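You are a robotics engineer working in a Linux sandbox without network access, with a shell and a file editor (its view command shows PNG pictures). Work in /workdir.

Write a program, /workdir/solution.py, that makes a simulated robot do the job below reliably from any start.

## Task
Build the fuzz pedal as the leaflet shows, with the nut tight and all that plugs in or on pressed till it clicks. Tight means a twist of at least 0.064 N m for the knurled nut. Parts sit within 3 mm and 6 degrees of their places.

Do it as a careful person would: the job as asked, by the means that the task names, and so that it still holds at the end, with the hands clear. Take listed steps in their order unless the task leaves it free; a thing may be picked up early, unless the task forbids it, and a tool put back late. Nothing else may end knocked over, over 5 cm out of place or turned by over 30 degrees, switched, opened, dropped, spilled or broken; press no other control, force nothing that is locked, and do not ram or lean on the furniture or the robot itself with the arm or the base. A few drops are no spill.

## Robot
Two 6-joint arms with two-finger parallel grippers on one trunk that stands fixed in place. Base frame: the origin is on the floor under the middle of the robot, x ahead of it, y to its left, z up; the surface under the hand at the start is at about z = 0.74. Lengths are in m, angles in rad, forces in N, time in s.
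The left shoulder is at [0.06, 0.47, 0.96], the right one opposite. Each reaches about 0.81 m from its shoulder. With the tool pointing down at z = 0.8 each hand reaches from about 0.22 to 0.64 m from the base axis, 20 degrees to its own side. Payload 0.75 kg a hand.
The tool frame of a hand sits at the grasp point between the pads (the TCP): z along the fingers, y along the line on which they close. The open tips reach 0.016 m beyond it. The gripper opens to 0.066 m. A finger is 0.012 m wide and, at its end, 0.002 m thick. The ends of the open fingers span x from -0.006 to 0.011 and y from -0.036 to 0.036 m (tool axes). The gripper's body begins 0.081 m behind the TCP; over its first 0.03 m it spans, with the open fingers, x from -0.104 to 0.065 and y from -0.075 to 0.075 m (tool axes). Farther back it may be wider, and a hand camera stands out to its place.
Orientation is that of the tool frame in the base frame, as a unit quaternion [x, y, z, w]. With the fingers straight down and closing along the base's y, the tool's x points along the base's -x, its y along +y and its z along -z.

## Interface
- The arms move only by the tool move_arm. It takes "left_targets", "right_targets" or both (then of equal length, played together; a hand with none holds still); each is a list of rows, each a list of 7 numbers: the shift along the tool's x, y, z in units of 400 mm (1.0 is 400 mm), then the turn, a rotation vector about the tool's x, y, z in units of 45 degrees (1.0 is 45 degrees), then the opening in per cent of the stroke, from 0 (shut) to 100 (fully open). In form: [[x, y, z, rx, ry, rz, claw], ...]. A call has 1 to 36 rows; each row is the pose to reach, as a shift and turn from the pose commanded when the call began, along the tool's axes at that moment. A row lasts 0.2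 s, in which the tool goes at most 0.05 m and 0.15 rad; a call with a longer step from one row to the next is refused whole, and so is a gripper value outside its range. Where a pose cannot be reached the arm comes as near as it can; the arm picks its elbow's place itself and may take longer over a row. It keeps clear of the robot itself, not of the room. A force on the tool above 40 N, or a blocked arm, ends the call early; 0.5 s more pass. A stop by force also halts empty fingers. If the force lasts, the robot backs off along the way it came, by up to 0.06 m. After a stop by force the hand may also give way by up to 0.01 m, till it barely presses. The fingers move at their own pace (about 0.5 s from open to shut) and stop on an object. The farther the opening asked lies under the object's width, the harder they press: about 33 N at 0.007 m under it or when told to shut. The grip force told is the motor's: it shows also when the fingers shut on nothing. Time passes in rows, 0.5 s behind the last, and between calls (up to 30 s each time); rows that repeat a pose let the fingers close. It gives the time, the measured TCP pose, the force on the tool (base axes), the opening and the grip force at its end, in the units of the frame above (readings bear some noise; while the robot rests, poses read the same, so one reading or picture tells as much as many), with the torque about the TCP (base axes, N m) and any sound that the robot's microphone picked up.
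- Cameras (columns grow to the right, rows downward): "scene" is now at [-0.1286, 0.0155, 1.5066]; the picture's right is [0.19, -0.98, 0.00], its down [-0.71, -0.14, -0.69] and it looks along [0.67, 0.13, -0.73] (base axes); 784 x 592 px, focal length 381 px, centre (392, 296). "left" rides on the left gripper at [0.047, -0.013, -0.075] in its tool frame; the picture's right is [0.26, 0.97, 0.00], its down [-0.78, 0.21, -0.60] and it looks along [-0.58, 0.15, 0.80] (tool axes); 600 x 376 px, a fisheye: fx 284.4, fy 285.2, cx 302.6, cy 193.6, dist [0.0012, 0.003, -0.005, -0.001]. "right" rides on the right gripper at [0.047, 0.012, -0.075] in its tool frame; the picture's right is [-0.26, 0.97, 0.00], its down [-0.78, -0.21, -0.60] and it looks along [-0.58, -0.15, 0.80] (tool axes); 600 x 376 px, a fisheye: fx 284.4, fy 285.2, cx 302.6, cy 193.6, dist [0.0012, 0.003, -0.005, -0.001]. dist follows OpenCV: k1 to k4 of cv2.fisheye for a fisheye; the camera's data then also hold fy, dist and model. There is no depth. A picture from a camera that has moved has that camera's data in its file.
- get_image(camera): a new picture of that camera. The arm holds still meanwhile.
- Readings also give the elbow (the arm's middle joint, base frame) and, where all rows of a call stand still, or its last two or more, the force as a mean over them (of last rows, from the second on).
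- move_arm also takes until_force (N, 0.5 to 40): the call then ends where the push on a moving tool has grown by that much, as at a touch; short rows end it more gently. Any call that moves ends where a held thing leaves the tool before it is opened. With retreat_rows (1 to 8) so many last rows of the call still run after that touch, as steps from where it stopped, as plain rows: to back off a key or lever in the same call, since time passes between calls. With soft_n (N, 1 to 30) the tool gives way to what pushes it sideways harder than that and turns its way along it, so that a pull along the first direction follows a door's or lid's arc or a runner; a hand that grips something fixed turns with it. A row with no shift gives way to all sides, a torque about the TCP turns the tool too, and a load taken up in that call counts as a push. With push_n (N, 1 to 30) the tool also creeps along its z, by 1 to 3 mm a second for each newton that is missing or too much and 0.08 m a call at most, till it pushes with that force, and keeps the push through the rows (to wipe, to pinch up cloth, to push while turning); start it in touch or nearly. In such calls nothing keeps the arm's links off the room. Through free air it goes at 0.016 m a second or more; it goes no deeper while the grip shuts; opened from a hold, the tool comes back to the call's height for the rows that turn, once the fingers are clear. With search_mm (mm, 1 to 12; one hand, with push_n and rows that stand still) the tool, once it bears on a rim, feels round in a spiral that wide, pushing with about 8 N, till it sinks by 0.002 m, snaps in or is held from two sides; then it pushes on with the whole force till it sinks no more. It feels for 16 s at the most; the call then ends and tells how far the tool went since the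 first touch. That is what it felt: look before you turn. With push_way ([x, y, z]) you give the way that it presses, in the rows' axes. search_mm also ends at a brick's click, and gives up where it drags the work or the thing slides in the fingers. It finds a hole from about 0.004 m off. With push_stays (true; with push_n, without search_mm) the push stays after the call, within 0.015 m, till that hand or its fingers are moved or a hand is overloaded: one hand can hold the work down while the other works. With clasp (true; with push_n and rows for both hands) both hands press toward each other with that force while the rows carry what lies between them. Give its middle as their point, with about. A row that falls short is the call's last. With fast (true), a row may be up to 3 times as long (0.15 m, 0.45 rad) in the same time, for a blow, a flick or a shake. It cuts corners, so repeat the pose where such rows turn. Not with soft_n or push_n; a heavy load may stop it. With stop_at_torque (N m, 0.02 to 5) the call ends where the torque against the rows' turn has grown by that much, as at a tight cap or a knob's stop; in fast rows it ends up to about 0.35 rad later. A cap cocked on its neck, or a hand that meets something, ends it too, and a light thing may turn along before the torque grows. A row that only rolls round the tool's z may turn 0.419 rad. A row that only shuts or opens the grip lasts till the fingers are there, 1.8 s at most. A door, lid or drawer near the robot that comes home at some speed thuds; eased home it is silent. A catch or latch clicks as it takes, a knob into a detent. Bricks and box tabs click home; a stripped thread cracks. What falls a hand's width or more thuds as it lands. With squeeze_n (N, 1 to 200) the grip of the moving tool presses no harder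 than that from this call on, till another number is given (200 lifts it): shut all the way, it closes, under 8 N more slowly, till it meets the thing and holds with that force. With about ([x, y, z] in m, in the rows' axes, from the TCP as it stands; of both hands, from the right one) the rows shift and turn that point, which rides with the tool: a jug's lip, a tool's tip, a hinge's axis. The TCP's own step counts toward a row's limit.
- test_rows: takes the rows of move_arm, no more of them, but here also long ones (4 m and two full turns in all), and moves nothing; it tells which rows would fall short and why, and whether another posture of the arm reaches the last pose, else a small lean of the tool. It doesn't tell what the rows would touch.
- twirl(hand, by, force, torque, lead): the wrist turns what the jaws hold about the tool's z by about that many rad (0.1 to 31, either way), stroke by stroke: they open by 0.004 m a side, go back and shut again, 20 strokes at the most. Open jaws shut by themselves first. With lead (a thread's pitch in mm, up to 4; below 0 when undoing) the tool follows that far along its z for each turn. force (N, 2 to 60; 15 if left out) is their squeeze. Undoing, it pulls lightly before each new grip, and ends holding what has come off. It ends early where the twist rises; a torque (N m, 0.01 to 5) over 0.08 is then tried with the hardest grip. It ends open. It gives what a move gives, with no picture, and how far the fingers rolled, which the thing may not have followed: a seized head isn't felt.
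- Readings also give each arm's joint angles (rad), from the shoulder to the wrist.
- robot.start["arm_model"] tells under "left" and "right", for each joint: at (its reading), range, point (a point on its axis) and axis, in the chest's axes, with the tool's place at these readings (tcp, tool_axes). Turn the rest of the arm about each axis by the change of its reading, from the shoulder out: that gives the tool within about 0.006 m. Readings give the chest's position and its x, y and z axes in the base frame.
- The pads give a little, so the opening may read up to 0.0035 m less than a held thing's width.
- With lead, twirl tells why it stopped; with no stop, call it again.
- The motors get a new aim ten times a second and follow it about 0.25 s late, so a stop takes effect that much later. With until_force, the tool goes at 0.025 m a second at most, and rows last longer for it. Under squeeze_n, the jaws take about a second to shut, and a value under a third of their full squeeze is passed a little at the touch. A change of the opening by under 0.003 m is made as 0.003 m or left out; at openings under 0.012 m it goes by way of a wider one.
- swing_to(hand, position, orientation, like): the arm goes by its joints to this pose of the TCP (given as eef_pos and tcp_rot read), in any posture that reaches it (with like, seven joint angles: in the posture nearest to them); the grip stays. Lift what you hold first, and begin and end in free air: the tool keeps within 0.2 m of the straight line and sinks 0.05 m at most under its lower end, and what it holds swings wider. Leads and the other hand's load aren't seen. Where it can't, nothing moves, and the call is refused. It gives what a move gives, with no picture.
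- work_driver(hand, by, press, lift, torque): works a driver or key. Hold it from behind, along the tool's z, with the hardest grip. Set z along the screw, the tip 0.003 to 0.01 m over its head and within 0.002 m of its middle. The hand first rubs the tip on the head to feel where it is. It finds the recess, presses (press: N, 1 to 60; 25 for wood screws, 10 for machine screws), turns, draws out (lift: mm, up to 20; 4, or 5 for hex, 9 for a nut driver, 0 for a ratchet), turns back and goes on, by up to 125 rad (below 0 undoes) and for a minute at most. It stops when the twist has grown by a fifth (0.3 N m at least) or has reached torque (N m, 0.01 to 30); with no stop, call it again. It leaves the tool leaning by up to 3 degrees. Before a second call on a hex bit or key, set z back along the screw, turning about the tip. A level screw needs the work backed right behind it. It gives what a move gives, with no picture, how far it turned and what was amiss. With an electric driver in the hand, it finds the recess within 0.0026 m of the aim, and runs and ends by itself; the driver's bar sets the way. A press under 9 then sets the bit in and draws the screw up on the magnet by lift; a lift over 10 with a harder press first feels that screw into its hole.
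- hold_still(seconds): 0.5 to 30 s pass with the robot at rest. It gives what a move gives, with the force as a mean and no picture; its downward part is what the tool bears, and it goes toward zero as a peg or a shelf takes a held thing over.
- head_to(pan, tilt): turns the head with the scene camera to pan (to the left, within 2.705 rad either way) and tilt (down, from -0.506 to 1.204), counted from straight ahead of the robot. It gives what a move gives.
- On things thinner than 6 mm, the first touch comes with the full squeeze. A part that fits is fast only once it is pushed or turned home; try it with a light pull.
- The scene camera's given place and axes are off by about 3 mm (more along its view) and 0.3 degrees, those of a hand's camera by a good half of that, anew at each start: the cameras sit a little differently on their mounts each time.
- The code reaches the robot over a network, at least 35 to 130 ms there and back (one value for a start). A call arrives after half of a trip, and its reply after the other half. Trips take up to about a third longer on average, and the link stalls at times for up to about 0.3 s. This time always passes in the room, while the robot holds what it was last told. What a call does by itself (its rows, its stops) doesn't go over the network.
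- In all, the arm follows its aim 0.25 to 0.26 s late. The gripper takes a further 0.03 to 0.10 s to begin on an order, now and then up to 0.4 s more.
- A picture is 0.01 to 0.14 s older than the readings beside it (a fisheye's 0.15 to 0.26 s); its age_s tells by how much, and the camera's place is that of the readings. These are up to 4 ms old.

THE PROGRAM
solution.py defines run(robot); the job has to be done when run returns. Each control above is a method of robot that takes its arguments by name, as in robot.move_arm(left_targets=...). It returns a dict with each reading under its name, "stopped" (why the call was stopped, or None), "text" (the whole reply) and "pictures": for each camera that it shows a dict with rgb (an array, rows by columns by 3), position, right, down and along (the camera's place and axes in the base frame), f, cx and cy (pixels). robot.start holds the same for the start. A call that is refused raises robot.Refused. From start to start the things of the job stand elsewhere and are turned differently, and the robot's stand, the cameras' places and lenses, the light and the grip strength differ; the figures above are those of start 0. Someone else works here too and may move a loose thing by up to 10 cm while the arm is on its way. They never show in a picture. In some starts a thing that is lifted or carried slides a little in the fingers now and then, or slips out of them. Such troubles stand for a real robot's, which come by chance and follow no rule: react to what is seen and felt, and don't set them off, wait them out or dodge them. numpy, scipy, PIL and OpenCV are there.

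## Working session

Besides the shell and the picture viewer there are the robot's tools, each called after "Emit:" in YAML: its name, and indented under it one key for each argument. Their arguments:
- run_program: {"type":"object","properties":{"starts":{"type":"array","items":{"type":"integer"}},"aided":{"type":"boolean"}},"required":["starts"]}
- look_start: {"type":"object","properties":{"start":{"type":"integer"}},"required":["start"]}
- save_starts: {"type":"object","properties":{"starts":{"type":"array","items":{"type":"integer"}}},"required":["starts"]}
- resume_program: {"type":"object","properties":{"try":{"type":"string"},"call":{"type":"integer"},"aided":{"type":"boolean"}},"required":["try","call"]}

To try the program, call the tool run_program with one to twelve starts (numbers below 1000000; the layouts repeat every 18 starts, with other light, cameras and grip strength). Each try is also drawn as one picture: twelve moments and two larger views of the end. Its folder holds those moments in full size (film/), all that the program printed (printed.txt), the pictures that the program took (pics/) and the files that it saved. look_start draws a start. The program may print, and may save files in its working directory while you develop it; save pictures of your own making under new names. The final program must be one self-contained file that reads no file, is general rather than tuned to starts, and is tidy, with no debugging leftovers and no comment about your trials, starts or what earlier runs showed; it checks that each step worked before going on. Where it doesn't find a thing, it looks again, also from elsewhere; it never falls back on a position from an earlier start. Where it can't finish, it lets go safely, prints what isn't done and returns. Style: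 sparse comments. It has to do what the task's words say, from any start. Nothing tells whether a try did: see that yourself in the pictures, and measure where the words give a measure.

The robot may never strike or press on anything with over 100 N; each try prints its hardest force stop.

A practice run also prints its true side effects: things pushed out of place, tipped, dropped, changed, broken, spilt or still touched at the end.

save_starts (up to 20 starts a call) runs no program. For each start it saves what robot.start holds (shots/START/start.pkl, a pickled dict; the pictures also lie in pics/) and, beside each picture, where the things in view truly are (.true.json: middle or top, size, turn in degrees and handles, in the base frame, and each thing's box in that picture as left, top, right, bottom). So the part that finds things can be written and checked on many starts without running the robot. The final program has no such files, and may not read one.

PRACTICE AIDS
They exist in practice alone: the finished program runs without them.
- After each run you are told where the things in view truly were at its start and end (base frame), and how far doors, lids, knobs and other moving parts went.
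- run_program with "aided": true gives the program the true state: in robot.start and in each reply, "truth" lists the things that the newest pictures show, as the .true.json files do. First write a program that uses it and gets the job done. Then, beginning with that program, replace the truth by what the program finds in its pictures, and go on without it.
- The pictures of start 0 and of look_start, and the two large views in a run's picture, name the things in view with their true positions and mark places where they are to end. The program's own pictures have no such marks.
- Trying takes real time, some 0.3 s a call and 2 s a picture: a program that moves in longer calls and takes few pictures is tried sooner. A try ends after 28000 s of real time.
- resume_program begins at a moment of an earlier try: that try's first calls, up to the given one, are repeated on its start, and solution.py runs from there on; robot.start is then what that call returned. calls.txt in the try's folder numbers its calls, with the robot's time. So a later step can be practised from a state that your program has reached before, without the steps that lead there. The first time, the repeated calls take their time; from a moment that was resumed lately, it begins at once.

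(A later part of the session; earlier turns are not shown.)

```bash
cd /workdir; cat src/c_parts.py src/d_vision.py src/e_fit.py
```

```text
# ---------------------------------------------------------------- the kit (mm; +y is the pedal's knob end)

SOLID = dict(creases=True, rounding=0.4)
BOARD_Y, BOARD_Z, COVER_Z = 15.5, 10.0, 3.0
SOCKETS = {"red pot": (-13.5, 38.5, 20.85, 20.85), "yellow pot": (13.5, 38.5, 20.85, 20.85),
           "blue pot": (0, 14.5, 20.85, 20.85), "white jack": (-14.5, -9.5, 22.85, 19.85),
           "black jack": (14.5, -9.5, 22.85, 19.85), "switch": (0, -37.5, 21.85, 21.85),
           "transistor 1": (-18.5, -37.5, 14.85, 14.85), "transistor 2": (18.5, -37.5, 14.85, 14.85)}
UPRIGHT, UPSIDE_DOWN = np.eye(3), rot_x(pi)


class Part:
    """A kind of part: its model, its place on the base, and the ways it can lie on the table.

    turns counts the equivalent turns about its axis (0: round); area is that of its key colour in mm2.
    """

    def __init__(self, prisms, key, area, place=(0, 0, 0), yaw=0.0, turns=1, rests=(UPRIGHT,)):
        self.model, self.key, self.area, self.turns, self.rests = Model(prisms), key, area, turns, rests
        self.place = pose(np.array(place) * MM, rot_z(yaw))


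def base_prisms():
    posts = [(s * 20, y) for s in (-1, 1) for y in (61, 30, -30)] + [(0, 6), (0, -22)]
    return ([box(0, 0, 0, 3, 60, 146, "plate", trust=0.5)] +
            frame(0, 0, 3, 5, 55, 141, 1.2, "steel", trust=0.3) +
            frame(0, -54.8, 3, 8.5, 52.6, 30.5, 1.65, "black") +
            [disc(x, y, 3, BOARD_Z, 7.2, "brass", sides=6) for x, y in posts] +
            [disc(s * 20, 30, BOARD_Z, 20, 4, "brass", top=2.5, sides=8, trust=0.3) for s in (-1, 1)] +
            [box(25, -54.8 + s * 6.4, 3, 16, 0.8, 6, "brass", trust=0.3) for s in (-1, 1)])


def board_prisms():
    colours = {"switch": "purple", "transistor": "gold"}
    prisms = [box(0, 0, 0, 2, 52, 105, "board")]
    for name, (x, y, wx, wy) in SOCKETS.items():
        prisms += frame(x, y, 2, 5.8, wx, wy, 1.95, colours.get(name.split()[0], name.split()[0]))
    return prisms + [disc(s * 20, 14.5, 2, 2.05, 4.5, "hole", sides=10, trust=0.5) for s in (-1, 1)]


def cover_prisms():
    holes = [(-13.5, 54, 8.6), (13.5, 54, 8.6), (0, 30, 8.6), (0, -22, 13)]
    return [box(0, 0, 0, 30, 60, 146, "orange", **SOLID)] + [disc(x, y, 30, 30.05, w, "hole") for x, y, w in holes]


def make_kit():
    def socket(name, z=BOARD_Z + 2):
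        return SOCKETS[name][0], SOCKETS[name][1] + BOARD_Y, z

    def ring(z0, z1, width, colour, **kw):
        return [disc(0, 0, z0, z1, width, colour, **kw), disc(0, 0, z1, z1 + 0.05, 12.5, "hole")]

    on_side = rot_y(pi / 2)
    any_face = (UPRIGHT, UPSIDE_DOWN, rot_x(pi / 2), rot_x(-pi / 2), rot_y(-pi / 2))
    kit = {
        "base": Part(base_prisms(), "brass", 40),
        "battery": Part([box(-4.85, 0, 0, 17, 35.3, 26, "teal", **SOLID), box(17.65, 0, 0, 17, 9.7, 26, "cream", **SOLID)] +
                        [box(24, s * 6.4, 5.5, 11.5, 3, 6, "steel", trust=0) for s in (-1, 1)],
                        "teal", 900, (-1.5, -54.8, 3), rests=any_face[:4]),
        "board": Part(board_prisms(), "board", 3000, (0, BOARD_Y, BOARD_Z)),
        "switch": Part([box(0, 0, 0, 15, 17, 17, "purple", **SOLID), disc(0, 0, 15, 28.5, 11.6, "steel", trust=0.3),
                        disc(0, 0, 28.5, 34.5, 7, "steel", trust=0, sides=8), disc(0, 0, 34.5, 41, 9.4, "steel", trust=0.3)],
                       "purple", 380, socket("switch"), turns=4, rests=(rot_y(98 * DEG), UPRIGHT)),
        "cover": Part(cover_prisms(), "orange", 9000, (0, 0, COVER_Z)),
        "washer": Part(ring(0, 1.6, 22, "white"), "white", 240, socket("switch", COVER_Z + 30), turns=0),
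        "nut": Part(ring(0, 8, 20.6, "black"), "black", 280, socket("switch", COVER_Z + 31.6), turns=0,
                    rests=(UPRIGHT, on_side)),
        "cap": Part([disc(0, 0, 0, 12.5, 20.2, "green", **SOLID)], "green", 380, socket("switch", 46), turns=0,
                    rests=(UPRIGHT, on_side))}
    for name in ("transistor 1", "transistor 2"):
        kit[name] = Part([box(0, 0, 0, 5.6, 10, 10, "gold", **SOLID), disc(0, 0, 5.6, 14, 8.8, "brass", sides=16, rounding=0.6)],
                         "gold", 150, socket(name), turns=4, rests=(rot_y(93 * DEG), UPRIGHT, UPSIDE_DOWN))
    for colour, yaw in (("white", pi), ("black", 0)):
        kit[f"{colour} jack"] = Part(
            [box(0, 0, 0, 15, 18, 15, colour, **SOLID), disc(-7.5, 0, 9, 12.2, 7.6, "steel", turn=on_side, sides=10, trust=0.3)],
            colour, 320, socket(f"{colour} jack"), yaw, rests=(UPRIGHT, any_face[4]))
    for colour in ("blue", "yellow", "red"):
        kit[f"{colour} pot"] = Part(
            [box(0, 0, 0, 14, 16, 16, colour, **SOLID), disc(0, 0, 14, 20, 7.2, "steel", sides=12, trust=0.3),
             disc(0, 0, 20, 34, 6.2, "steel", sides=12, trust=0.3)],
            colour, 340, socket(f"{colour} pot"), turns=4, rests=(on_side, UPRIGHT))
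        kit[f"{colour} knob"] = Part([disc(0, 0, 0, 16, 18.6, colour, top=16.8, **SOLID)],
                                     colour, 340, socket(f"{colour} pot", 35), rests=(UPRIGHT, rot_y(93 * DEG)))
    return kit


KIT = make_kit()
STAND_HEIGHT = 13 * MM
STANDS = {"washer": Model([box(0, 0, -13, -10, 36, 36, "wood"), box(0, 0, -10, 0, 8, 28, "wood", trust=0)]),
          "board": Model([box(0, 0, -13, -10, 66, 119, "wood", trust=0.3), box(0, 0, -10, 0, 36, 111, "wood", trust=0)])}


def finger_model(s):
    def section(x0, x1, y0, y1, z):
        return np.array([[x0, s * y0, z], [x1, s * y0, z], [x1, s * y1, z], [x0, s * y1, z]])

    a = np.arange(12) * pi / 6
    knuckle = np.c_[19.5 + 10 * np.cos(a), 0 * a, -53 + 10 * np.sin(a)]
    return Model([Prism(section(-1.7, 8.2, -0.1, 1.45, 16.6), section(-23, 20.2, 5.8, 28, -43.5), "finger"),
                  Prism(knuckle + [0, s * 6, 0], knuckle + [0, s * 25, 0], "finger", trust=0),
                  box(3, s * 17, -90, -43, 46, 22, "finger", trust=0)])


FINGERS = {s: finger_model(s) for s in (-1, 1)}
FINGERTIP = np.array([3.25, 0, 16.6]) * MM


def fingers(gap):
    return [Body(f"finger {s}", model, pose([0, s * gap / 2, 0])) for s, model in FINGERS.items()]

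# ---------------------------------------------------------------- pictures and model fitting

def tint(rgb):
    """Two log colour ratios and the log brightness."""
    c = np.log(np.maximum(rgb, 0) + 8.0)
    return np.stack([c[..., 0] - c[..., 1], (c[..., 0] + c[..., 1]) / 2 - c[..., 2], c.mean(-1)], -1)


TINTS = tint(np.array(list(PALETTE.values()), float))
BARE, FINGER_COLOUR, BLACK = (COLOURS.index(c) for c in ("table", "finger", "black"))


def agreement(look, colour):
    """How well (-1 to 1) pixels of View.look go with a colour of the palette."""
    a, b, level = look[..., 0], look[..., 1], look[..., 2]
    name, (ta, tb, _) = COLOURS[colour], TINTS[colour]
    vivid = ramp(np.hypot(a, b), 0.15, 0.4)
    if hypot(ta, tb) > 0.4:
        return 2 * vivid * np.exp(-(wrap(np.arctan2(b, a) - atan2(tb, ta)) / (17 * DEG)) ** 2) - 1
    if name == "hole":
        return 2 * ramp(-level, 0, 0.6) - 1
    if name == "black":
        return 2 * ramp(-level, 0.1, 0.55) * (1 - vivid) - 1
    if name in ("white", "cream"):
        return 1.5 * ramp(level, -0.05, 0.25) * (1 - ramp(np.hypot(a, b), 0.3, 0.5)) - 0.5
    if name == "steel":
        return (1.6 * ramp(look[..., 3], 0.03, 0.12) - 0.6) * (1 - vivid) - 0.3 * vivid
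    return 0.4 - 1.4 * vivid


class View(Placed):
    """A picture with its camera's pose T; riders are bodies given in the camera's frame."""

    def __init__(self, picture, balance=(1.0, 1.0, 1.0)):
        axes = np.array([picture[k] for k in ("right", "down", "along")], float).T
        self.T = pose(picture["position"], Rotation.from_matrix(axes).as_matrix())
        self.focal = np.array([picture["f"], picture.get("fy", picture["f"])])
        self.middle = np.array([picture["cx"], picture["cy"]]) - 0.5
        self.dist = picture.get("dist")
        self.raw, self.balance = picture["rgb"], np.float32(balance)
        self.size = np.array(self.raw.shape[1::-1])
        self.riders, self.others = [], []

    def bend(self, theta):
        k = self.dist
        return 1 + theta ** 2 * (k[0] + theta ** 2 * (k[1] + theta ** 2 * (k[2] + theta ** 2 * k[3])))

    def project(self, points):
        x = (np.asarray(points) - self.T[:3, 3]) @ self.T[:3, :3]
        if self.dist is None:
            return self.middle + self.focal * x[..., :2] / np.maximum(x[..., 2:], 1e-3)
        r = np.hypot(x[..., 0], x[..., 1])[..., None] + 1e-12
        theta = np.minimum(np.arctan2(r, x[..., 2:]), 1.6)
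        return self.middle + self.focal * x[..., :2] / r * theta * self.bend(theta)

    def rays(self, uv):
        x = (np.asarray(uv, float) - self.middle) / self.focal
        if self.dist is None:
            return unit(np.concatenate([x, np.ones_like(x[..., :1])], -1)) @ self.T[:3, :3].T
        r = theta = np.hypot(x[..., 0], x[..., 1])[..., None] + 1e-12
        for _ in range(3):
            theta = r / self.bend(theta)
        return np.concatenate([x / r * np.sin(theta), np.cos(theta)], -1) @ self.T[:3, :3].T

    def on_level(self, uv, z):
        rays = self.rays(uv)
        return self.T[:3, 3] + rays * (z - self.T[2, 3]) / np.minimum(rays[..., 2:], -1e-3)

    def inside(self, uv, margin=3):
        ok = ((uv > margin) & (uv < self.size - 1 - margin)).all(-1)
        return ok if self.dist is None else ok & (np.linalg.norm(uv - self.middle, axis=-1) < 0.97 * self.focal[0] - margin)

    def sample(self, uv):
        uv = np.float32(uv)
        x0, y0 = np.clip(uv.reshape(-1, 2).min(0) - 3, 0, self.size - 4).astype(int)
        x1, y1 = np.maximum(uv.reshape(-1, 2).max(0) + 4, [x0 + 4, y0 + 4]).astype(int)
        return cv2.remap(np.float32(self.raw[y0:y1, x0:x1]), uv[..., 0] - np.float32(x0), uv[..., 1] - np.float32(y0),
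                         cv2.INTER_CUBIC, borderMode=cv2.BORDER_REPLICATE) * self.balance

    def blockers(self):
        return [b.at(self.T @ b.T) for b in self.riders] + self.others

    @cached_property
    def clear(self):
        """The pixels that show neither the lens's rim nor the fingers."""
        uv = np.stack(np.meshgrid(np.arange(1.5, self.size[0], 4), np.arange(1.5, self.size[1], 4)), -1)
        free = cast(self.riders, np.zeros(3), self.rays(uv.reshape(-1, 2)) @ self.T[:3, :3])[1] < 0
        free = cv2.erode(np.uint8(free.reshape(uv.shape[:2]) & self.inside(uv, 0)), np.ones((3, 3), np.uint8))
        return cv2.resize(free, tuple(self.size), interpolation=cv2.INTER_NEAREST) > 0

    @cached_property
    def look(self):
        """Per pixel: two colour ratios, brightness against the table nearby, and roughness."""
        look = tint(cv2.GaussianBlur(np.float32(self.raw), (0, 0), 0.6) * self.balance)
        level = look[::4, ::4, 2]
        grey = np.float32(self.clear[::4, ::4] & (np.hypot(look[::4, ::4, 0], look[::4, ::4, 1]) < 0.2))
        weight, spread = grey, 0.022 * self.focal[0] / max(self.T[2, 3] - TABLE, 0.12) / 4
        for _ in range(3):
            table = (cv2.GaussianBlur(level * weight, (0, 0), spread) + 5e-3) / (cv2.GaussianBlur(weight, (0, 0), spread) + 1e-3)
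            weight = grey / (1 + ((level - table) / 0.15) ** 4)
        level = look[..., 2].copy()
        look[..., 2] -= cv2.resize(table, tuple(self.size))
        return np.dstack([look, cv2.GaussianBlur(np.abs(level - cv2.GaussianBlur(level, (0, 0), 2)), (0, 0), 0.8)])

    def colours_at(self, bodies, uv):
        """Depth, body index, prism index and colour index that the models predict at these pixels."""
        bodies = list(bodies) + self.blockers()
        depth, which, prism = cast(bodies, self.T[:3, 3], self.rays(uv))
        colour = np.full(len(uv), BARE)
        for i in np.unique(which[which >= 0]):
            colour[which == i] = bodies[i].model.colours[prism[which == i]]
        return depth, which, prism, colour


class Outline:
    """Points on the edges of a body that a view can see, with the colours expected on either side."""

    def __init__(self, view, body, scene, spacing=2.5):
        self.view, self.body, model = view, body, body.model
        eye = apply(inv(body.T), view.T[:3, 3])
        facing = np.einsum("efj,ej->ef", model.normals, eye - model.points[model.edges[:, 0]]) > 0
        sharp = (model.normals[:, 0] * model.normals[:, 1]).sum(1) < 0.7
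        crease = facing.all(1) & sharp & model.creases[model.owner]
        edge = np.nonzero((facing[:, 0] != facing[:, 1]) | crease)[0]
        ends = view.project(apply(body.T, model.points))[model.edges[edge]]
        length = np.minimum(np.linalg.norm(ends[:, 1] - ends[:, 0], axis=1), 500) + 1e-9
        total = np.cumsum(length)
        along = np.arange(spacing / 2, total[-1], spacing)
        k = np.searchsorted(total, along)
        edge, share = edge[k], 1 - (total[k] - along) / length[k]
        a, b = model.points[model.edges[edge]].transpose(1, 0, 2)
        points = a + (b - a) * share[:, None]
        world = apply(body.T, points)
        uv = view.project(world)
        outward = model.normals[edge].sum(1)
        grazing = unit(np.where(crease[edge, None], outward, np.cross(b - a, points - eye)))
        grazing *= np.sign((grazing * outward).sum(1))[:, None]
        rounded = points + (model.rounding[model.owner] * sharp)[edge, None] * (grazing - outward)
        normal = unit(view.project(apply(body.T, points + (b - a) * 0.01)) - uv)[:, ::-1] * [1, -1]
        inward = view.project(apply(body.T, points + (model.centres[model.owner[edge]] - points) * 0.01)) - uv
        normal *= -np.sign((normal * inward).sum(1))[:, None]
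        keep = np.nonzero(view.inside(uv))[0]
        edge, share, points, world, uv, normal = (v[keep] for v in (edge, share, rounded, world, uv, normal))
        n = len(uv)
        scene = [body] + [s for s in scene if s.name != body.name]
        depth, which, prism, colour = view.colours_at(scene, np.vstack([uv - 0.4 * normal, uv + 0.9 * normal]))
        range_ = np.linalg.norm(world - view.T[:3, 3], axis=1)
        crease = crease[edge]
        keep = (which[:n] == 0) & (prism[:n] == model.owner[edge]) & (colour[n:] != FINGER_COLOUR)
        keep &= (crease | (colour[:n] != colour[n:])) & ((depth[n:] > range_ * 0.985) | (which[n:] == 0))
        keep &= model.trust[model.owner[edge]] > 0
        self.edge, self.share, self.points, self.normal = (v[keep] for v in (edge, share, points, normal))
        self.uv = view.project(apply(body.T, self.points))
        self.inner, self.outer = colour[:n][keep], colour[n:][keep]
        self.trust = model.trust[model.owner[self.edge]] * np.where(crease[keep], 0.5, 1.0)

    def responses(self, reach, shift=0.0):
        """Offsets along the normals, the gradient there, and how well it fits the expected change of colour."""
        t = np.arange(-reach - 1.5, reach + 1.6, 0.5)
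        line = (self.uv + shift)[:, None] + t[:, None] * self.normal[:, None]
        side = self.normal[:, None, ::-1] * [0.8, -0.8]
        rgb = self.view.sample(np.vstack([line - side, line, line + side])).reshape(3, *line.shape[:2], 3).mean(0)
        gradient = np.linalg.norm(rgb[:, 4:-2] - rgb[:, 2:-4], axis=-1)
        level = rgb.mean(-1)
        strength = gradient / (20 + (level[:, 6:] + level[:, :-6]) / 2)
        look = tint(rgb) * [1, 1, 0.3]
        change = look[:, :-6] - look[:, 6:]
        expected = (TINTS[self.inner] - TINTS[self.outer]) * [1, 1, 0.3]
        agree = np.einsum("ntc,nc->nt", change, unit(expected)) / (np.linalg.norm(change, axis=-1) + 0.03)
        coloured = np.linalg.norm(expected[:, :2], axis=1) > 0.3
        dark = (self.inner == BLACK) != (self.outer == BLACK)
        floor = np.where(coloured, 0.0, np.where(dark, 0.3, 0.8))[:, None]
        return t[3:-3], gradient, np.clip(1.4 * agree, floor, 1) * strength ** 2 / (strength ** 2 + 0.1 ** 2)

    def match(self, reach):
        """For each point the offset of the picture's edge, and the match's quality."""
        t, gradient, score = self.responses(reach + 0.5)
        peak = (gradient[:, 1:-1] >= gradient[:, :-2]) & (gradient[:, 1:-1] > gradient[:, 2:])
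        merit = peak * score[:, 1:-1] * np.exp(-(t[1:-1] / reach) ** 2) * gradient[:, 1:-1] ** 0.5
        i, k = np.arange(len(merit)), merit.argmax(1) + 1
        a, b, c = gradient[i, k - 1], gradient[i, k], gradient[i, k + 1]
        self.miss = t[k] + np.clip(0.25 * (a - c) / np.minimum(a - 2 * b + c, -1e-6), -0.25, 0.25)
        self.quality = score[i, k] * (merit.max(1) > 0)

    def support(self):
        """The share of the outline that the picture confirms."""
        return (self.trust * self.quality * np.exp(-(self.miss / 0.9) ** 2)).sum() / (self.trust.sum() + 1e-9)

    def slopes(self):
        """World points, and how far each edge point moves along its normal per metre in the world."""
        world = apply(self.body.T, self.points)
        uv = self.view.project(world)
        moved = self.view.project(world[:, None] + np.eye(3) * 1e-5) - uv[:, None]
        return world, np.einsum("nkc,nc->nk", moved, self.normal) / 1e-5, ((uv - self.uv) * self.normal).sum(1)


class Fit:
    """Moves bodies and cameras until the models' edges lie on the pictures' edges."""

    def __init__(self, scene=()):
        self.scene, self.nodes, self.priors, self.pairs, self.outlines = list(scene), [], [], [], []

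    def free(self, node, shift, turn, parent=None, mean=None, axes=np.eye(3)):
        """Lets node move about mean (its pose in parent), with spreads in mm and degrees along axes."""
        if node not in self.nodes:
            self.nodes.append(node)
        if mean is None:
            mean = node.T if parent is None else inv(parent.T) @ node.T
        spread = np.r_[np.ones(3) * shift * MM, np.ones(3) * turn * DEG]
        self.priors.append((node, parent, mean, np.kron(np.eye(2), axes.T) / spread[:, None]))
        return self

    def see(self, views, bodies):
        self.pairs += itertools.product(views, bodies)
        return self

    def trace(self, reach):
        bodies = list({b.name: b for b in self.scene + [b for _, b in self.pairs]}.values())
        self.outlines = [Outline(view, body, bodies) for view, body in self.pairs]
        self.outlines = [o for o in self.outlines if len(o.uv) >= 6]
        for outline in self.outlines:
            outline.match(reach)

    def columns(self, node):
        return slice(6 * self.nodes.index(node), 6 * self.nodes.index(node) + 6)

    def edge_rows(self, outline, scale):
        world, slope, moved = outline.slopes()
        nodes = [node for node in (outline.body, outline.view) if node in self.nodes]
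        J = np.hstack([np.c_[slope, np.cross(world - node.T[:3, 3], slope)] * (1 if node is outline.body else -1)
                       for node in nodes])
        miss = outline.miss - moved
        weight = outline.trust * outline.quality / (1 + (miss / scale) ** 2) ** 2
        weight /= 0.45 ** 2 * (1 + weight.sum() / 200)
        return np.r_[tuple(self.columns(node) for node in nodes)], J, miss, weight

    def prior_rows(self, node, parent, mean, root):
        base = np.eye(4) if parent is None else parent.T
        turn = base[:3, :3].T
        J = np.zeros((6, 6 * len(self.nodes)))
        J[:, self.columns(node)] = np.kron(np.eye(2), turn)
        if parent in self.nodes:
            block = -np.kron(np.eye(2), turn)
            block[:3, 3:] = turn @ np.cross(np.eye(3), node.T[:3, 3] - base[:3, 3])
            J[:, self.columns(parent)] = block
        return root @ J, -root @ offset(inv(base) @ node.T, mean)

    def normal_equations(self, scale):
        H, g = np.zeros((6 * len(self.nodes),) * 2), np.zeros(6 * len(self.nodes))
        for prior in self.priors:
            J, miss = self.prior_rows(*prior)
            H, g = H + J.T @ J, g + J.T @ miss
        for outline in self.outlines:
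            k, J, miss, weight = self.edge_rows(outline, scale)
            # Blur swells or shrinks a whole outline alike; that must not pass for a change of distance.
            swell, total = J.T @ weight, weight.sum() + 1 / 0.15 ** 2
            H[np.ix_(k, k)] += (J.T * weight) @ J - np.outer(swell, swell) / total
            g[k] += J.T @ (weight * miss) - swell * (weight @ miss) / total
        return H, g

    def step(self, scale):
        self.information, g = self.normal_equations(scale)
        step = np.linalg.solve(self.information, g)
        for node in self.nodes:
            node.shift(step[self.columns(node)])

    def solve(self, reaches=(4, 2.5, 1.5, 1.5)):
        for reach in reaches:
            self.trace(reach)
            for scale in (1.0, 0.7, 0.55):
                self.step(scale * reach)
        self.trace(1.5)
        return self

    def support(self, body=None, view=None):
        chosen = [o for o in self.outlines if body in (None, o.body) and view in (None, o.view)]
        return sum(o.support() * o.trust.sum() for o in chosen) / (sum(o.trust.sum() for o in chosen) + 4)


def best_shift(outlines, reach):
    """The shift in the picture, in pixels, that lays these outlines of one view best on its edges."""
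    steps = np.arange(-reach, reach + 0.1)
    shifts = np.stack(np.meshgrid(steps, steps), -1).reshape(-1, 2)
    total, count = np.zeros(len(shifts)), 1e-9
    for outline in outlines:
        t, _, score = outline.responses(1.5 * reach)
        k = np.rint((outline.normal @ shifts.T - t[0]) * 2).astype(int)
        total += outline.trust @ np.take_along_axis(score, k, 1)
        count += outline.trust.sum()
    total = total / count - 0.1 * (shifts ** 2).sum(1) / reach ** 2
    return shifts[total.argmax()]
```

```bash
cd /workdir; cat src/f_arm.py src/g_find.py
```

```text
# ---------------------------------------------------------------- arms

UPPER_ARM, UPPER_ARM_BEND, FOREARM, HAND_LENGTH = hypot(0.05955, 0.3), atan2(0.05955, 0.3), 0.3, 0.1997
WRIST_TO_TOOL = np.array([[0, 0, 1.0], [0, 1, 0], [-1, 0, 0]])
JOINT_LOW = np.array([-3.0, -1.7, 0.42, -2.2, 0.2, -2.95])
JOINT_HIGH = np.array([3.0, 1.17, 2.9, 2.2, 2.1, 2.95])
DOWN = np.diag([-1.0, 1, -1])
STROKE = 0.066


class Trouble(Exception):
    """Something did not go as planned."""


class Linkage:
    """An arm's kinematics, and what is known of the errors in its readings."""

    def __init__(self, hand, mount):
        self.hand, self.side = hand, 1 if hand == "right" else -1
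        self.shoulder = np.array([0.06, -0.47 * self.side, 0.96])
        self.mount, self.offsets, self.balance = mount, np.zeros(6), np.ones(3)

    def shift(self, step):
        self.offsets = self.offsets + step

    def forward(self, q):
        R = rot_z(self.side * q[0]) @ rot_y(q[1])
        p = self.shoulder + R @ [0.05955, 0, 0.3]
        R = R @ rot_y(q[2] - pi / 2)
        p = p + R[:, 0] * FOREARM
        R = R @ rot_x(self.side * q[3]) @ rot_y(q[4]) @ rot_x(self.side * q[5])
        return pose(p + R[:, 0] * HAND_LENGTH, R @ WRIST_TO_TOOL)

    def joints(self, T):
        x, y, z = T[:3, 3] - T[:3, 2] * HAND_LENGTH - self.shoulder
        span = min(max(hypot(x, y, z), 0.05), UPPER_ARM + FOREARM - 1e-6)
        lift = atan2(hypot(x, y), z) - acos((UPPER_ARM ** 2 + span ** 2 - FOREARM ** 2) / (2 * UPPER_ARM * span))
        bend = acos((span ** 2 - UPPER_ARM ** 2 - FOREARM ** 2) / (2 * UPPER_ARM * FOREARM))
        W = (rot_z(atan2(y, x)) @ rot_y(lift + bend - pi / 2)).T @ T[:3, :3] @ WRIST_TO_TOOL.T
        return np.array([self.side * atan2(y, x), lift - UPPER_ARM_BEND, bend + UPPER_ARM_BEND,
                         self.side * atan2(W[1, 0], -W[2, 0]), atan2(hypot(W[1, 0], W[2, 0]), W[0, 0]),
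                         self.side * atan2(W[0, 1], W[0, 2])])

    def leeway(self, T):
        """How far the joints are from their limits at this pose; below zero it is out of reach."""
        q = self.joints(T)
        return np.minimum(q - JOINT_LOW, JOINT_HIGH - q).min()

    def jacobian(self, q, rider=np.eye(4)):
        T = self.forward(q) @ rider
        return np.array([offset(self.forward(q + d * 1e-6) @ rider, T) * 1e6 for d in np.eye(6)]).T

    def camera(self, read):
        return self.forward(read + self.offsets) @ self.mount

    def view(self, picture, read, gap):
        view = View(picture, self.balance)
        view.arm, view.read, view.gap = self, read, gap
        self.refresh(view)
        return view

    def refresh(self, view):
        view.T, view.balance = self.camera(view.read), np.float32(self.balance)
        view.riders = [finger.at(inv(self.mount) @ finger.T) for finger in fingers(view.gap)]


# ---------------------------------------------------------------- finding the parts

WORK_AREA = np.array([[0.14, -0.58], [0.78, 0.5]])
FAR = 0.42


def blobs(view, key):
    """Patches of a colour: pixel, place over the table, area in mm2, and whether all of it shows."""
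    mask = np.uint8((agreement(view.look, COLOURS.index(key)) > 0) & view.clear)
    mask = cv2.morphologyEx(mask, cv2.MORPH_CLOSE, np.ones((3, 3), np.uint8))
    _, labels, stats, centres = cv2.connectedComponentsWithStats(mask)
    cut = set(np.unique(labels[cv2.dilate(np.uint8(~view.clear), np.ones((3, 3), np.uint8)) > 0]))
    places = view.on_level(centres, TABLE + 8 * MM)
    ranges = np.linalg.norm(places - view.T[:3, 3], axis=1)
    areas = stats[:, cv2.CC_STAT_AREA] * (ranges / MM / view.focal[0]) ** 2
    wanted = (stats[:, cv2.CC_STAT_AREA] >= 10) & (ranges < FAR) & (places[:, :2] > WORK_AREA[0]).all(1) & (places[:, :2] < WORK_AREA[1]).all(1)
    return [(centres[i], places[i], areas[i], i not in cut) for i in np.nonzero(wanted)[0] if i]


def clusters(points, radius):
    """Index lists of the points that lie together, the fullest first."""
    points, groups = np.array(points).reshape(-1, 3), []
    near = np.linalg.norm(points[:, None] - points, axis=2) < radius
    while near.any():
        groups.append(np.nonzero(near[near.sum(1).argmax()])[0])
        near[groups[-1]] = near[:, groups[-1]] = False
    return groups


def resting(model, R, place, level=TABLE):
    """The pose of a model that lies on a level, turned by R, with its main piece over place."""
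    return pose([*(place[:2] - (R @ model.centres[0])[:2]), level - (model.points @ R[2]).min()], R)


class Patch:
    """What a view shows on a level grid round a place, to be compared with a model laid there."""

    def __init__(self, view, model, key, place, reach, scene):
        self.eye, self.key, self.shifts = view.T[:3, 3], COLOURS.index(key), 0
        self.cell = min(model.radius / 14, 2.5 * MM)
        self.margin = int(reach / self.cell)
        half = int(1.15 * (model.radius + min(model.radius, 0.015)) / self.cell) + self.margin
        steps = np.arange(-half, half + 1) * self.cell
        points = place + np.stack(np.meshgrid(steps, steps, [0]), -1)[:, :, 0]
        uv = np.float32(view.project(points))
        rays = unit(points - self.eye)
        others = [body for body in scene + view.others if np.linalg.norm(body.centre - place) < body.model.radius + 2 * half * self.cell]
        self.seen = np.float32((cv2.remap(np.uint8(view.clear), uv, None, cv2.INTER_NEAREST) > 0) &
                               (cast(others, self.eye, rays.reshape(-1, 3))[1] < 0).reshape(uv.shape[:2]))
        inner = slice(self.margin, len(steps) - self.margin)
        self.rays, look = rays[inner, inner], cv2.remap(view.look, uv, None, cv2.INTER_LINEAR)
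        self.agree = {c: np.float32(agreement(look, c)) * self.seen for c in {*model.colours, self.key}}

    def compare(self, body):
        """For each shift of the body: its likeness, and the share of it in sight."""
        prism = body.model.cast(apply(inv(body.T), self.eye), self.rays.reshape(-1, 3) @ body.T[:3, :3])[1]
        colour = np.where(prism < 0, -1, body.model.colours[prism]).reshape(self.rays.shape[:2])
        shape = np.uint8(colour >= 0)
        ring = np.float32(cv2.dilate(shape, np.ones((7, 7), np.uint8)) - cv2.dilate(shape, np.ones((3, 3), np.uint8)))
        layers = {c: np.float32(colour == c) for c in np.unique(colour[colour >= 0])}
        weights = {c: (layer.sum() + 10) ** -0.5 for c, layer in layers.items()}
        total = sum(weights[c] * layers[c].sum() for c in layers)
        likeness = sum(cv2.matchTemplate(self.agree[c], layers[c] * weights[c], cv2.TM_CCORR) for c in layers) / total
        likeness -= cv2.matchTemplate(np.maximum(self.agree[self.key], 0), ring, cv2.TM_CCORR) / ring.sum()
        return likeness, cv2.matchTemplate(self.seen, np.float32(shape), cv2.TM_CCORR) / shape.sum()


def best_views(views, place, scene, count):
    def merit(view):
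        uv = view.project(place + np.array([[0, 0, 0], [1, 0, 0], [-1, 0, 0], [0, 1, 0], [0, -1, 0]]) * 0.012)
        uv = uv[view.inside(uv)]
        shown = (view.colours_at(scene, uv)[1] < 0).sum() if len(uv) else 0
        distance = np.linalg.norm(place - view.T[:3, 3])
        return shown ** 2 / distance * (distance < FAR)

    merits = np.array([merit(view) for view in views])
    return [views[i] for i in np.argsort(-merits)[:count] if merits[i] > 0.3 * merits.max()]


def likeness(views, body, key, scene):
    """How well the colours of the pictures go with a body."""
    place = apply(body.T, body.model.centres[0])
    sums = np.sum([Patch(view, body.model, key, place, 0, scene).compare(body) for view in views], 0).ravel()
    return sums[0] / (sums[1] + 0.1)


def fit_resting(views, body, scene, reaches):
    """Fits a body that lies on a level; gives how well the pictures bear it out."""
    fit = Fit(scene).free(body, [8, 8, 0.3], [0.5, 0.5, 15]).see(views, [body])
    for view in views[1:]:
        fit.free(view, 0.5, 0.15)
    before = [view.T for view in views]
    fit.solve(reaches)
    for view, T in zip(views, before):
        view.T = T
    return fit.support()


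def recognise(views, name, part, place, reach, scene, levels=(TABLE,)):
    """The best pose of a part within reach of a place, as (score, body)."""
    model, guesses = part.model, []
    for R, level in itertools.product(part.rests, levels):
        middle = apply(resting(model, R, place, level), model.centres[0])
        patches = [Patch(view, model, part.key, middle, reach, scene) for view in views]
        cell, margin = patches[0].cell, patches[0].margin
        turns = part.turns if abs(R[2, 2]) > 0.9 else 1
        count = int(2.6 * model.radius / cell / turns) if turns else 1
        for yaw in np.arange(count) * 2 * pi / (count * (turns or 1)):
            body = Body(name, model, resting(model, rot_z(yaw) @ R, place, level))
            alike, shown = np.sum([patch.compare(body) for patch in patches], 0)
            score = alike / (shown + 0.3 * len(views))
            row, column = np.unravel_index(score.argmax(), score.shape)
            body.shift(np.array([column - margin, row - margin, 0, 0, 0, 0]) * cell)
            guesses.append((score.max(), body))
    guesses.sort(key=lambda guess: -guess[0])
    pixels = np.clip(1.5 * cell * views[0].focal[0] / np.linalg.norm(place - views[0].T[:3, 3]), 3, 8)
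    results = []
    for score, body in guesses:
        if score < max(guesses[0][0] - 0.12, 0.05) or len(results) == 4:
            break
        if all(np.abs(body.points - other.points).max() > 0.45 * model.radius for _, other in results):
            support = fit_resting(views, body, scene, (pixels, 0.6 * pixels, 1.8))
            results.append(((support + likeness(views, body, part.key, scene)) / 2, body))
    return max(results, key=lambda result: result[0], default=(0.0, None))


def find_parts(views, parts, scene):
    """Looks for these parts (name: Part) wherever the views show their colours; gives name: (score, body)."""
    found, scene = {}, list(scene)
    for key in ("orange", "board", "brass", "teal", "purple", "green", "red", "blue", "yellow", "gold", "white", "black"):
        names = [name for name, part in parts.items() if part.key == key]
        if not names:
            continue
        part = parts[names[0]]
        large = part.model.radius > 0.04
        seeds = [place for view in views for uv, place, area, _ in blobs(view, key)
                 if min(0.2 * part.area, 300) < area < 2.5 * part.area and view.colours_at(scene, uv[None])[1][0] < 0]
        results = []
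        for group in clusters(seeds, 0.06 if large else 0.012)[:3 + 2 * len(names)]:
            place = np.mean([seeds[i] for i in group], 0)
            chosen = best_views(views, place, scene, 2 if large else 3)
            for name in names if chosen else ():
                levels = (TABLE + STAND_HEIGHT, TABLE) if name in STANDS else (TABLE,)
                score, body = recognise(chosen, name, parts[name], place, 0.06 if large else 0.01, scene, levels)
                if body:
                    results.append((score, body))
            if large and results and results[-1][0] > 0.5:
                break
        for score, body in sorted(results, key=lambda result: -result[0]):
            taken = any(other.distance(body.centre[None])[0] < 4 * MM for other in scene if other.name != f"{body.name} stand")
            if score > 0.2 and body.name not in found and not taken:
                found[body.name] = score, body
                scene.append(body)
    return found


class Spot(Outline):
    """A point seen at a pixel, in the guise of an outline."""

    def __init__(self, view, body, uv):
        self.view, self.body, self.points, self.uv, self.normal = view, body, np.zeros((2, 3)), np.array([uv, uv]), np.eye(2)
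        self.miss, self.trust, self.quality = np.zeros(2), np.full(2, 0.3), np.ones(2)


class Calibration(Fit):
    """A fit in which each view is tied to its arm, whose joints read wrong by unknown offsets."""

    def __init__(self, views, scene=()):
        super().__init__(scene)
        self.views, self.arms = views, list(dict.fromkeys(view.arm for view in views))
        self.nodes = views + self.arms

    def normal_equations(self, scale):
        H, g = super().normal_equations(scale)
        root = 1 / np.repeat([0.6 * MM, 0.003], 3)
        for view in self.views:
            k = np.r_[self.columns(view), self.columns(view.arm)]
            J = np.c_[np.eye(6), -view.arm.jacobian(view.read + view.arm.offsets, view.arm.mount)] * root[:, None]
            H[np.ix_(k, k)] += J.T @ J
            g[k] -= J.T @ (root * offset(view.T, view.arm.camera(view.read)))
        for arm in self.arms:
            k = self.columns(arm)
            H[k, k] += np.eye(6) / 0.03 ** 2
            g[k] -= arm.offsets / 0.03 ** 2
        return H, g


def calibrate_roughly(views):
    """Finds the joint offsets that make the views agree on where the coloured patches are."""
    keys = {"red": 340, "yellow": 340, "blue": 340, "purple": 380, "green": 380, "gold": 150, "teal": 900}
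    seen = {key: [(view, uv) for view in views for uv, _, area, whole in blobs(view, key) if whole and 0.5 < area / size < 1.6]
            for key, size in keys.items()}
    for radius, scale in ((0.045, 12), (0.025, 6), (0.012, 3), (0.008, 2)):
        fit = Calibration(views)
        for sightings in seen.values():
            places = [view.on_level(uv, TABLE + 8 * MM) for view, uv in sightings]
            for group in clusters(places, radius):
                if len(group) > 1:
                    mark = Body("mark", None, pose(np.mean([places[i] for i in group], 0)))
                    fit.free(mark, [50, 50, 1.5], 1)
                    fit.outlines += [Spot(sightings[i][0], mark, sightings[i][1]) for i in group]
        for factor in (2, 1.4, 1, 1):
            fit.step(factor * scale)


def calibrate_finely(views, bodies):
    fit = Calibration(views, bodies)
    for body in bodies:
        fit.free(body, [5, 5, 0.3], [0.3, 0.3, 10])
        fit.see([view for view in views if np.linalg.norm(body.centre - view.T[:3, 3]) < 0.34], [body])
    return fit.solve((3, 2, 1.5))


def balance_colours(views):
    """Sets each camera's gains so that the table comes out mid grey."""
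    table = np.stack(np.meshgrid(np.linspace(0.3, 0.6, 15), np.linspace(-0.2, 0.2, 15), [TABLE]), -1).reshape(-1, 3)
    pixels = []
    for view in views:
        uv = view.project(table)
        u, v = uv[view.inside(uv)].astype(int).T
        pixels.append(view.raw[v, u][view.clear[v, u]] + 1.0)
    pixels = np.vstack(pixels)
    level = pixels.mean(1, keepdims=True)
    return PALETTE["table"][0] / (np.median(level) * np.median(pixels / level, 0))


def fit_mount(views):
    """The camera's pose on the hand, from where it sees the fingers."""
    eye = copy.copy(views[0])
    eye.T, eye.riders = eye.arm.mount, []
    fit = Fit().free(eye, 1.5, 0.2)
    for reach in (7, 5, 3, 2, 1.5):
        fit.outlines = []
        for view in views:
            eye.raw, pair = view.raw, fingers(view.gap)
            for finger in pair:
                outline = Outline(eye, finger, pair)
                outline.inner[:] = BLACK
                outline.trust *= np.where(outline.points[:, 2] > -0.015, 1, 0.1)
                outline.match(reach)
                fit.outlines.append(outline)
        for scale in (1.0, 0.7):
            fit.step(scale * reach)
    return eye.T
```

```bash
cd /workdir; cat dev/L2.py dev/tsurvey.py dev/e6.py dev/e7.py dev/lay.py
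```

```text
import pickle,json,sys,time,os,glob
for f in sorted(glob.glob('/workdir/src/*.py')): exec(compile(open(f).read(),f,'exec'))
np.set_printoptions(precision=2,suppress=True,linewidth=200)
def draw(view,outs=(),s=3,box_=None,gamma=.8):
    im=cv2.resize((255*(np.clip(view.raw*view.balance,0,255)[:,:,::-1]/255)**gamma).astype('u1'),None,fx=s,fy=s,interpolation=cv2.INTER_CUBIC)
    for o in outs:
        if o.view is not view: continue
        for i,uv in enumerate(o.uv):
            good=o.quality[i]*np.exp(-(o.miss[i]/.9)**2)>.4 if hasattr(o,'miss') else 1
            cv2.circle(im,tuple(((uv+.5)*s*16-8).astype(int)),12,(255,255,0) if good else (255,0,255),-1,cv2.LINE_AA,4)
    if box_ is not None:
        (cx,cy),w,h=box_; M=np.float32([[1,0,w/2-cx*s],[0,1,h/2-cy*s]]); im=cv2.warpAffine(im,M,(w,h))
    return im
def text(im,t,y=14): cv2.putText(im,t,(2,y),0,.45,(0,0,0),3); cv2.putText(im,t,(2,y),0,.45,(255,255,255)); return im
def sheet(ims,n,name='m'):
    ims=list(ims)
    while len(ims)%n: ims.append(ims[0]*0)
    cv2.imwrite(f'/workdir/pics/{name}.png',np.vstack([np.hstack(ims[i:i+n]) for i in range(0,len(ims),n)]))
def toolT(r,h): return pose(r[h+'_eef_pos'],Rotation.from_quat(r[h+'_tcp_rot']).as_matrix())
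def short(n): return n.replace('pedal ','').replace('circuit ','').replace(' socket','').replace('potentiometer','pot').replace('foot ','').replace('switch washer','washer').replace('knurled ','').replace('switch topper','cap')
def truths(things):
    out={}
    for t in things:
        n=short(t['name']); k='transistor 1' if n=='transistor' else n
        if k not in KIT: continue
        R=rot_z(t['yaw']*DEG+(pi if n=='white jack' else 0))@rot_y(t['tilt']*DEG)
        T=pose(np.array(t['centre'])-R@KIT[k].model.centre,R)
        if t['tilt']==0: T[2,3]=t['foot_top_z'][0]
        out[(n,tuple(t['centre']))]=(k,T)
    return list(out.values())
NOM={'left':pose([0.04705, -0.01248, -0.07482],rot([-0.54407, -0.41858, 1.26354])),'right':pose([0.04716, 0.01247, -0.07579],rot([-0.4485, -0.58223, 1.75981]))}
def loadsurvey(run):
    P=[x for x in pickle.load(open(f'/workdir/runs/{run}/survey.pkl','rb')) if x[0]!='scene']
    A={h:Linkage(h,NOM[h]) for h in HANDS}; V=[]; things=[]
    for c,p,r in P:
        k=sum(v.arm is A[c] for v in V)
        V.append(A[c].view(p,A[c].joints(View(p).T@inv(NOM[c])),.066*({10:.55,11:.22}.get(k,1)))); things+=r.get('truth',[])
    return A,V,truths(things)
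RUNS=['008_start3','008_start6','008_start8']+[f'009_start{n}' for n in range(101,107)]
exec(open('/workdir/dev/L2.py').read())
def survey(run,verbose=True):
    A,V,TR=loadsurvey(run); t0=time.time()
    for h,a in A.items():
        own=[v for v in V if v.arm is a]; a.balance=balance_colours(own)
        for v in own: a.refresh(v)
        m=fit_mount(own[-6:]); print(h,'mount',offset(m,a.mount)*1000); a.mount=m
        for v in own: a.refresh(v); del v.clear
    V=[v for v in V if v.gap>.06]
    t1=time.time(); calibrate_roughly(V); t2=time.time(); print('rough',[a.offsets*1000 for a in A.values()])
    F=find_parts(V,KIT,[]); t3=time.time()
    f=calibrate_finely(V,[b for s,b in F.values() if s>.3]); print('fine ',[a.offsets*1000 for a in A.values()],'times',np.diff([t0,t1,t2,t3,time.time()]))
    R=np.array([offset(v.T,v.arm.camera(v.read)) for v in V])*1000; print('view residual rms',R.std(0))
    out=[]
    for n in KIT:
        if n not in F: out.append(f'{n}: MISSING'); continue
        s,b=F[n]; c=[T for k,T in TR if k==n.replace('2','1')]
        if not c: out.append(f'{n} {s:.2f} (no truth)'); continue
        T=min(c,key=lambda T:np.linalg.norm(T[:3,3]-b.T[:3,3])); d=(b.centre-apply(T,b.model.centre))*1000
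        ang=angle_between(b.T[:3,2],T[:3,2])/DEG; yaw=wrap(heading(b.T[:3,1])-heading(T[:3,1]))/DEG if T[2,2]>.9 and KIT[n].turns and 'knob' not in n else 0
        bad=np.linalg.norm(d)>4 or ang>8 or abs(yaw)>8
        out.append(f'{n} {s:.2f}'+(f' BAD {d} {ang:.0f} {yaw:.0f}' if bad else f' {np.linalg.norm(d):.1f}'))
    print('; '.join(out))
    return A,V,F,f,TR
if __name__=='__main__':
    for run in (sys.argv[1:] or RUNS): print(run); survey(run)
import pickle
POSES=[(.30,.32,120,30,.25),(.31,.14,-130,28,.25),(.32,-.01,-75,38,.26),(.46,-.01,-45,42,.26),(.60,.03,-35,48,.28),(.48,.13,15,35,.23),(.62,.19,-20,42,.26),(.60,.35,5,40,.26),(.46,.33,60,32,.25),(.36,.24,-170,25,.24)]
UPPER_ARM, UPPER_ARM_BEND, FOREARM, HAND_LENGTH = hypot(0.05955, 0.3), atan2(0.05955, 0.3), 0.3, 0.1997
WRIST_TO_TOOL = np.array([[0, 0, 1.0], [0, 1, 0], [-1, 0, 0]])
JOINT_LOW = np.array([-3.0, -1.7, 0.4, -2.2, 0.2, -3.0])
JOINT_HIGH = np.array([3.0, 1.19, 2.9, 2.2, 2.15, 3.0])
DOWN=np.diag([-1.,1,-1])
class Arm:
    def __init__(s,robot,hand):
        s.r,s.hand=robot,hand; s.side=1 if hand=='right' else -1; s.shoulder=np.array([.06,-.47*s.side,.96])
        s.last=robot.start; s.cmd=s.q; s.mount=inv(s.T)@View(robot.start['pictures'][hand]).T
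    @property
    def T(s): return pose(s.last[s.hand+'_eef_pos'],Rotation.from_quat(s.last[s.hand+'_tcp_rot']).as_matrix())
    @property
    def q(s): return s.joints(s.T)
    def forward(s,q):
        R=rot_z(s.side*q[0])@rot_y(q[1]); p=s.shoulder+R@[.05955,0,.3]
        R=R@rot_y(q[2]-pi/2); p=p+R[:,0]*FOREARM
        R=R@rot_x(s.side*q[3])@rot_y(q[4])@rot_x(s.side*q[5])
        return pose(p+R[:,0]*HAND_LENGTH,R@WRIST_TO_TOOL)
    def joints(s,T):
        x,y,z=T[:3,3]-T[:3,2]*HAND_LENGTH-s.shoulder
        span=min(hypot(x,y,z),UPPER_ARM+FOREARM-1e-6)
        lift=atan2(hypot(x,y),z)-acos((UPPER_ARM**2+span**2-FOREARM**2)/(2*UPPER_ARM*span))-UPPER_ARM_BEND
        elbow=acos((span**2-UPPER_ARM**2-FOREARM**2)/(2*UPPER_ARM*FOREARM))+UPPER_ARM_BEND
        W=(rot_z(atan2(y,x))@rot_y(lift+elbow-pi/2)).T@T[:3,:3]@WRIST_TO_TOOL.T
        return np.array([s.side*atan2(y,x),lift,elbow,s.side*atan2(W[1,0],-W[2,0]),atan2(hypot(W[1,0],W[2,0]),W[0,0]),s.side*atan2(W[0,1],W[0,2])])
    def ok(s,q): return (q>JOINT_LOW).all() and (q<JOINT_HIGH).all()
    def play(s,qs):
        for i in range(0,len(qs),30):
            T0=inv(s.forward(s.cmd)); rows=[]
            for q in qs[i:i+30]:
                T=T0@s.forward(q); rows.append([*map(float,T[:3,3]/.4),*map(float,rotvec(T[:3,:3])/(pi/4)),100.])
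            s.cmd=q; s.last=s.r.move_arm(**{s.hand+'_targets':rows})
            if s.last['stopped'] or 'out of reach' in s.last['text']: print('!!',s.last['text'][-400:])
    def go(s,q,hold=1,v=.04,w=.13):
        P=[s.forward(s.cmd+(q-s.cmd)*t) for t in np.linspace(0,1,21)]
        d=np.array([offset(a,b) for a,b in zip(P,P[1:])])*20
        n=int(max(np.linalg.norm(d[:,:3],axis=1).max()/v,np.linalg.norm(d[:,3:],axis=1).max()/w))+1
        s.play([s.cmd+(q-s.cmd)*(i+1)/n for i in range(n)]+[q]*hold)
    def look(s,target,head,slant,dist):
        along=rot_z(head)@[sin(slant),0,-cos(slant)]; right=rot_z(head)@[0,1,0]
        C=pose(np.array(target)-along*dist,np.array([right,np.cross(along,right),along]).T)
        return s.joints(C@inv(s.mount))
def run(robot):
    A={h:Arm(robot,h) for h in HANDS}; log=[]
    def pic(c):
        o=robot.get_image(camera=c); log.append((c,o['pictures'][c],{k:v for k,v in o.items() if k not in('pictures','text')}))
    park={h:a.joints(pose([.36,-.42*a.side,1.0],DOWN)) for h,a in A.items()}
    for h,a in A.items(): a.go(park[h])
    pic('scene')
    for h,a in A.items():
        s=-a.side
        for x,y,head,slant,dist in POSES:
            q=a.look([x,y*s,TABLE],head*s*DEG,slant*DEG,dist)
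            if not a.ok(q): print('skip',h,x,y,q); continue
            if np.abs(q-a.cmd).max()>1: a.go(a.cmd+[0,-.12,0,0,0,0]); a.go(q+[0,-.12,0,0,0,0])
            a.go(q); pic(h)
        a.go(a.cmd+[0,-.15,0,0,0,0]); a.go(park[h])
    pickle.dump(log,open('survey.pkl','wb'))
    rng=np.random.default_rng(1); rec=[]
    for h,a in A.items():
        s=-a.side
        for i in range(8):
            while True:
                T=pose([rng.uniform(.3,.52),s*rng.uniform(0,.3),.86],rot(rng.normal(size=3)*[.2,.2,0])@rot_z(rng.uniform(-2,2))@DOWN); q=a.joints(T)
                if a.ok(q) and a.ok(q+.1) and a.ok(q-.1): break
            a.go(q+[0,-.1,0,0,0,0])
            sg=np.array([1,1,-1,1,1,1])*np.r_[rng.choice([-1,1]),1,1,rng.choice([-1,1],3)]
            for k in(1,-1):
                for n in(3,10):
                    a.go(q-k*sg*.07,hold=0); a.play([q-k*sg*.07*(1-(j+1)/n) for j in range(n)]+[q]*3)
                    rec.append((h,q,k*sg,n,a.q-q,a.last[h+'_mean force'],a.last[h+'_moment']))
        a.go(a.cmd+[0,-.15,0,0,0,0]); a.go(park[h])
    pickle.dump(rec,open('ident.pkl','wb'))
POSES=[(.30,.30,150,30,.25),(.31,.14,-130,28,.25),(.32,-.01,-75,38,.26),(.46,-.01,-45,42,.26),(.60,.03,-35,48,.28),(.48,.13,15,35,.23),(.62,.19,-20,42,.27),(.58,.33,-5,42,.28),(.44,.30,70,32,.25),(.42,.20,-95,30,.22)]
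def run(robot):
    A={h:Arm(robot,h) for h in HANDS}; log=[]
    def pic(c):
        o=robot.get_image(camera=c); log.append((c,o['pictures'][c],{k:v for k,v in o.items() if k not in('pictures','text')}))
    park={h:a.joints(pose([.36,-.42*a.side,1.0],DOWN)) for h,a in A.items()}
    for h,a in A.items(): a.go(park[h])
    for h,a in A.items():
        s=-a.side
        for x,y,head,slant,dist in POSES:
            q=a.look([x,y*s,TABLE],head*s*DEG,slant*DEG,dist)
            if not a.ok(q): print('skip',h,x,y,q); continue
            if np.abs(q-a.cmd).max()>1: a.go(a.cmd+[0,-.12,0,0,0,0]); a.go(q+[0,-.12,0,0,0,0])
            a.go(q); pic(h)
        for g in(55.,22.,100.):
            robot.move_arm(**{h+'_targets':[[0,0,0,0,0,0,g]]*2})
            if g<99: pic(h)
        a.go(a.cmd+[0,-.15,0,0,0,0]); a.go(park[h])
    pickle.dump(log,open('survey.pkl','wb'))
import json,glob,numpy as np
def truth(n):
    T={}
    for c in('scene','left','right'):
        for t in json.load(open(f'/workdir/shots/{n}/pics/000_{c}.true.json'))['things']:
            T[(t['name'],tuple(t['centre']))]=t
    return list(T.values())
if __name__=='__main__':
    import cv2
    ims=[]
    col={'red':(0,0,255),'yellow':(0,200,230),'blue':(255,60,0),'white':(200,200,200),'black':(0,0,0),'cover':(0,120,255),'base':(120,120,120),'board':(0,110,0),'battery':(160,120,0),'transistor':(30,110,150),'foot':(160,0,120),'nut':(60,60,60),'washer':(220,170,220),'topper':(0,220,0)}
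    for n in range(18):
        im=np.full((290,440,3),255,'u1'); P=lambda p:(220-p[1]*500,(0.76-p[0])*500)
        for s in(-1,1): cv2.circle(im,tuple(int(v) for v in P((.06,.47*s))),int(.595*500),(220,220,220),1)
        T=truth(n)
        for t in T:
            c=[v for k,v in col.items() if k in t['name']][0]
            w,l=t['size'][:2]
            if t['tilt']>45: w=t['size'][2]
            a=np.radians(t['yaw']); R=np.array([[np.cos(a),-np.sin(a)],[np.sin(a),np.cos(a)]])
            pts=np.array([[-1,-1],[1,-1],[1,1],[-1,1]])*[w/2,l/2]@R.T+t['centre'][:2]
            cv2.fillPoly(im,[np.int32([P(p) for p in pts])],c)
            if l>.1: cv2.circle(im,tuple(int(v) for v in P(R@[0,l/2-.01]+t['centre'][:2])),3,(255,255,255),-1)
        cv2.putText(im,f'{n} ({len(T)})',(3,15),0,.5,(0,0,0)); cv2.rectangle(im,(0,0),(439,289),(0,0,0))
        ims.append(im)
    ims+=[ims[0]*0]*2
    cv2.imwrite('/workdir/pics/m.png',np.vstack([np.hstack(ims[i:i+4]) for i in range(0,20,4)]))
```

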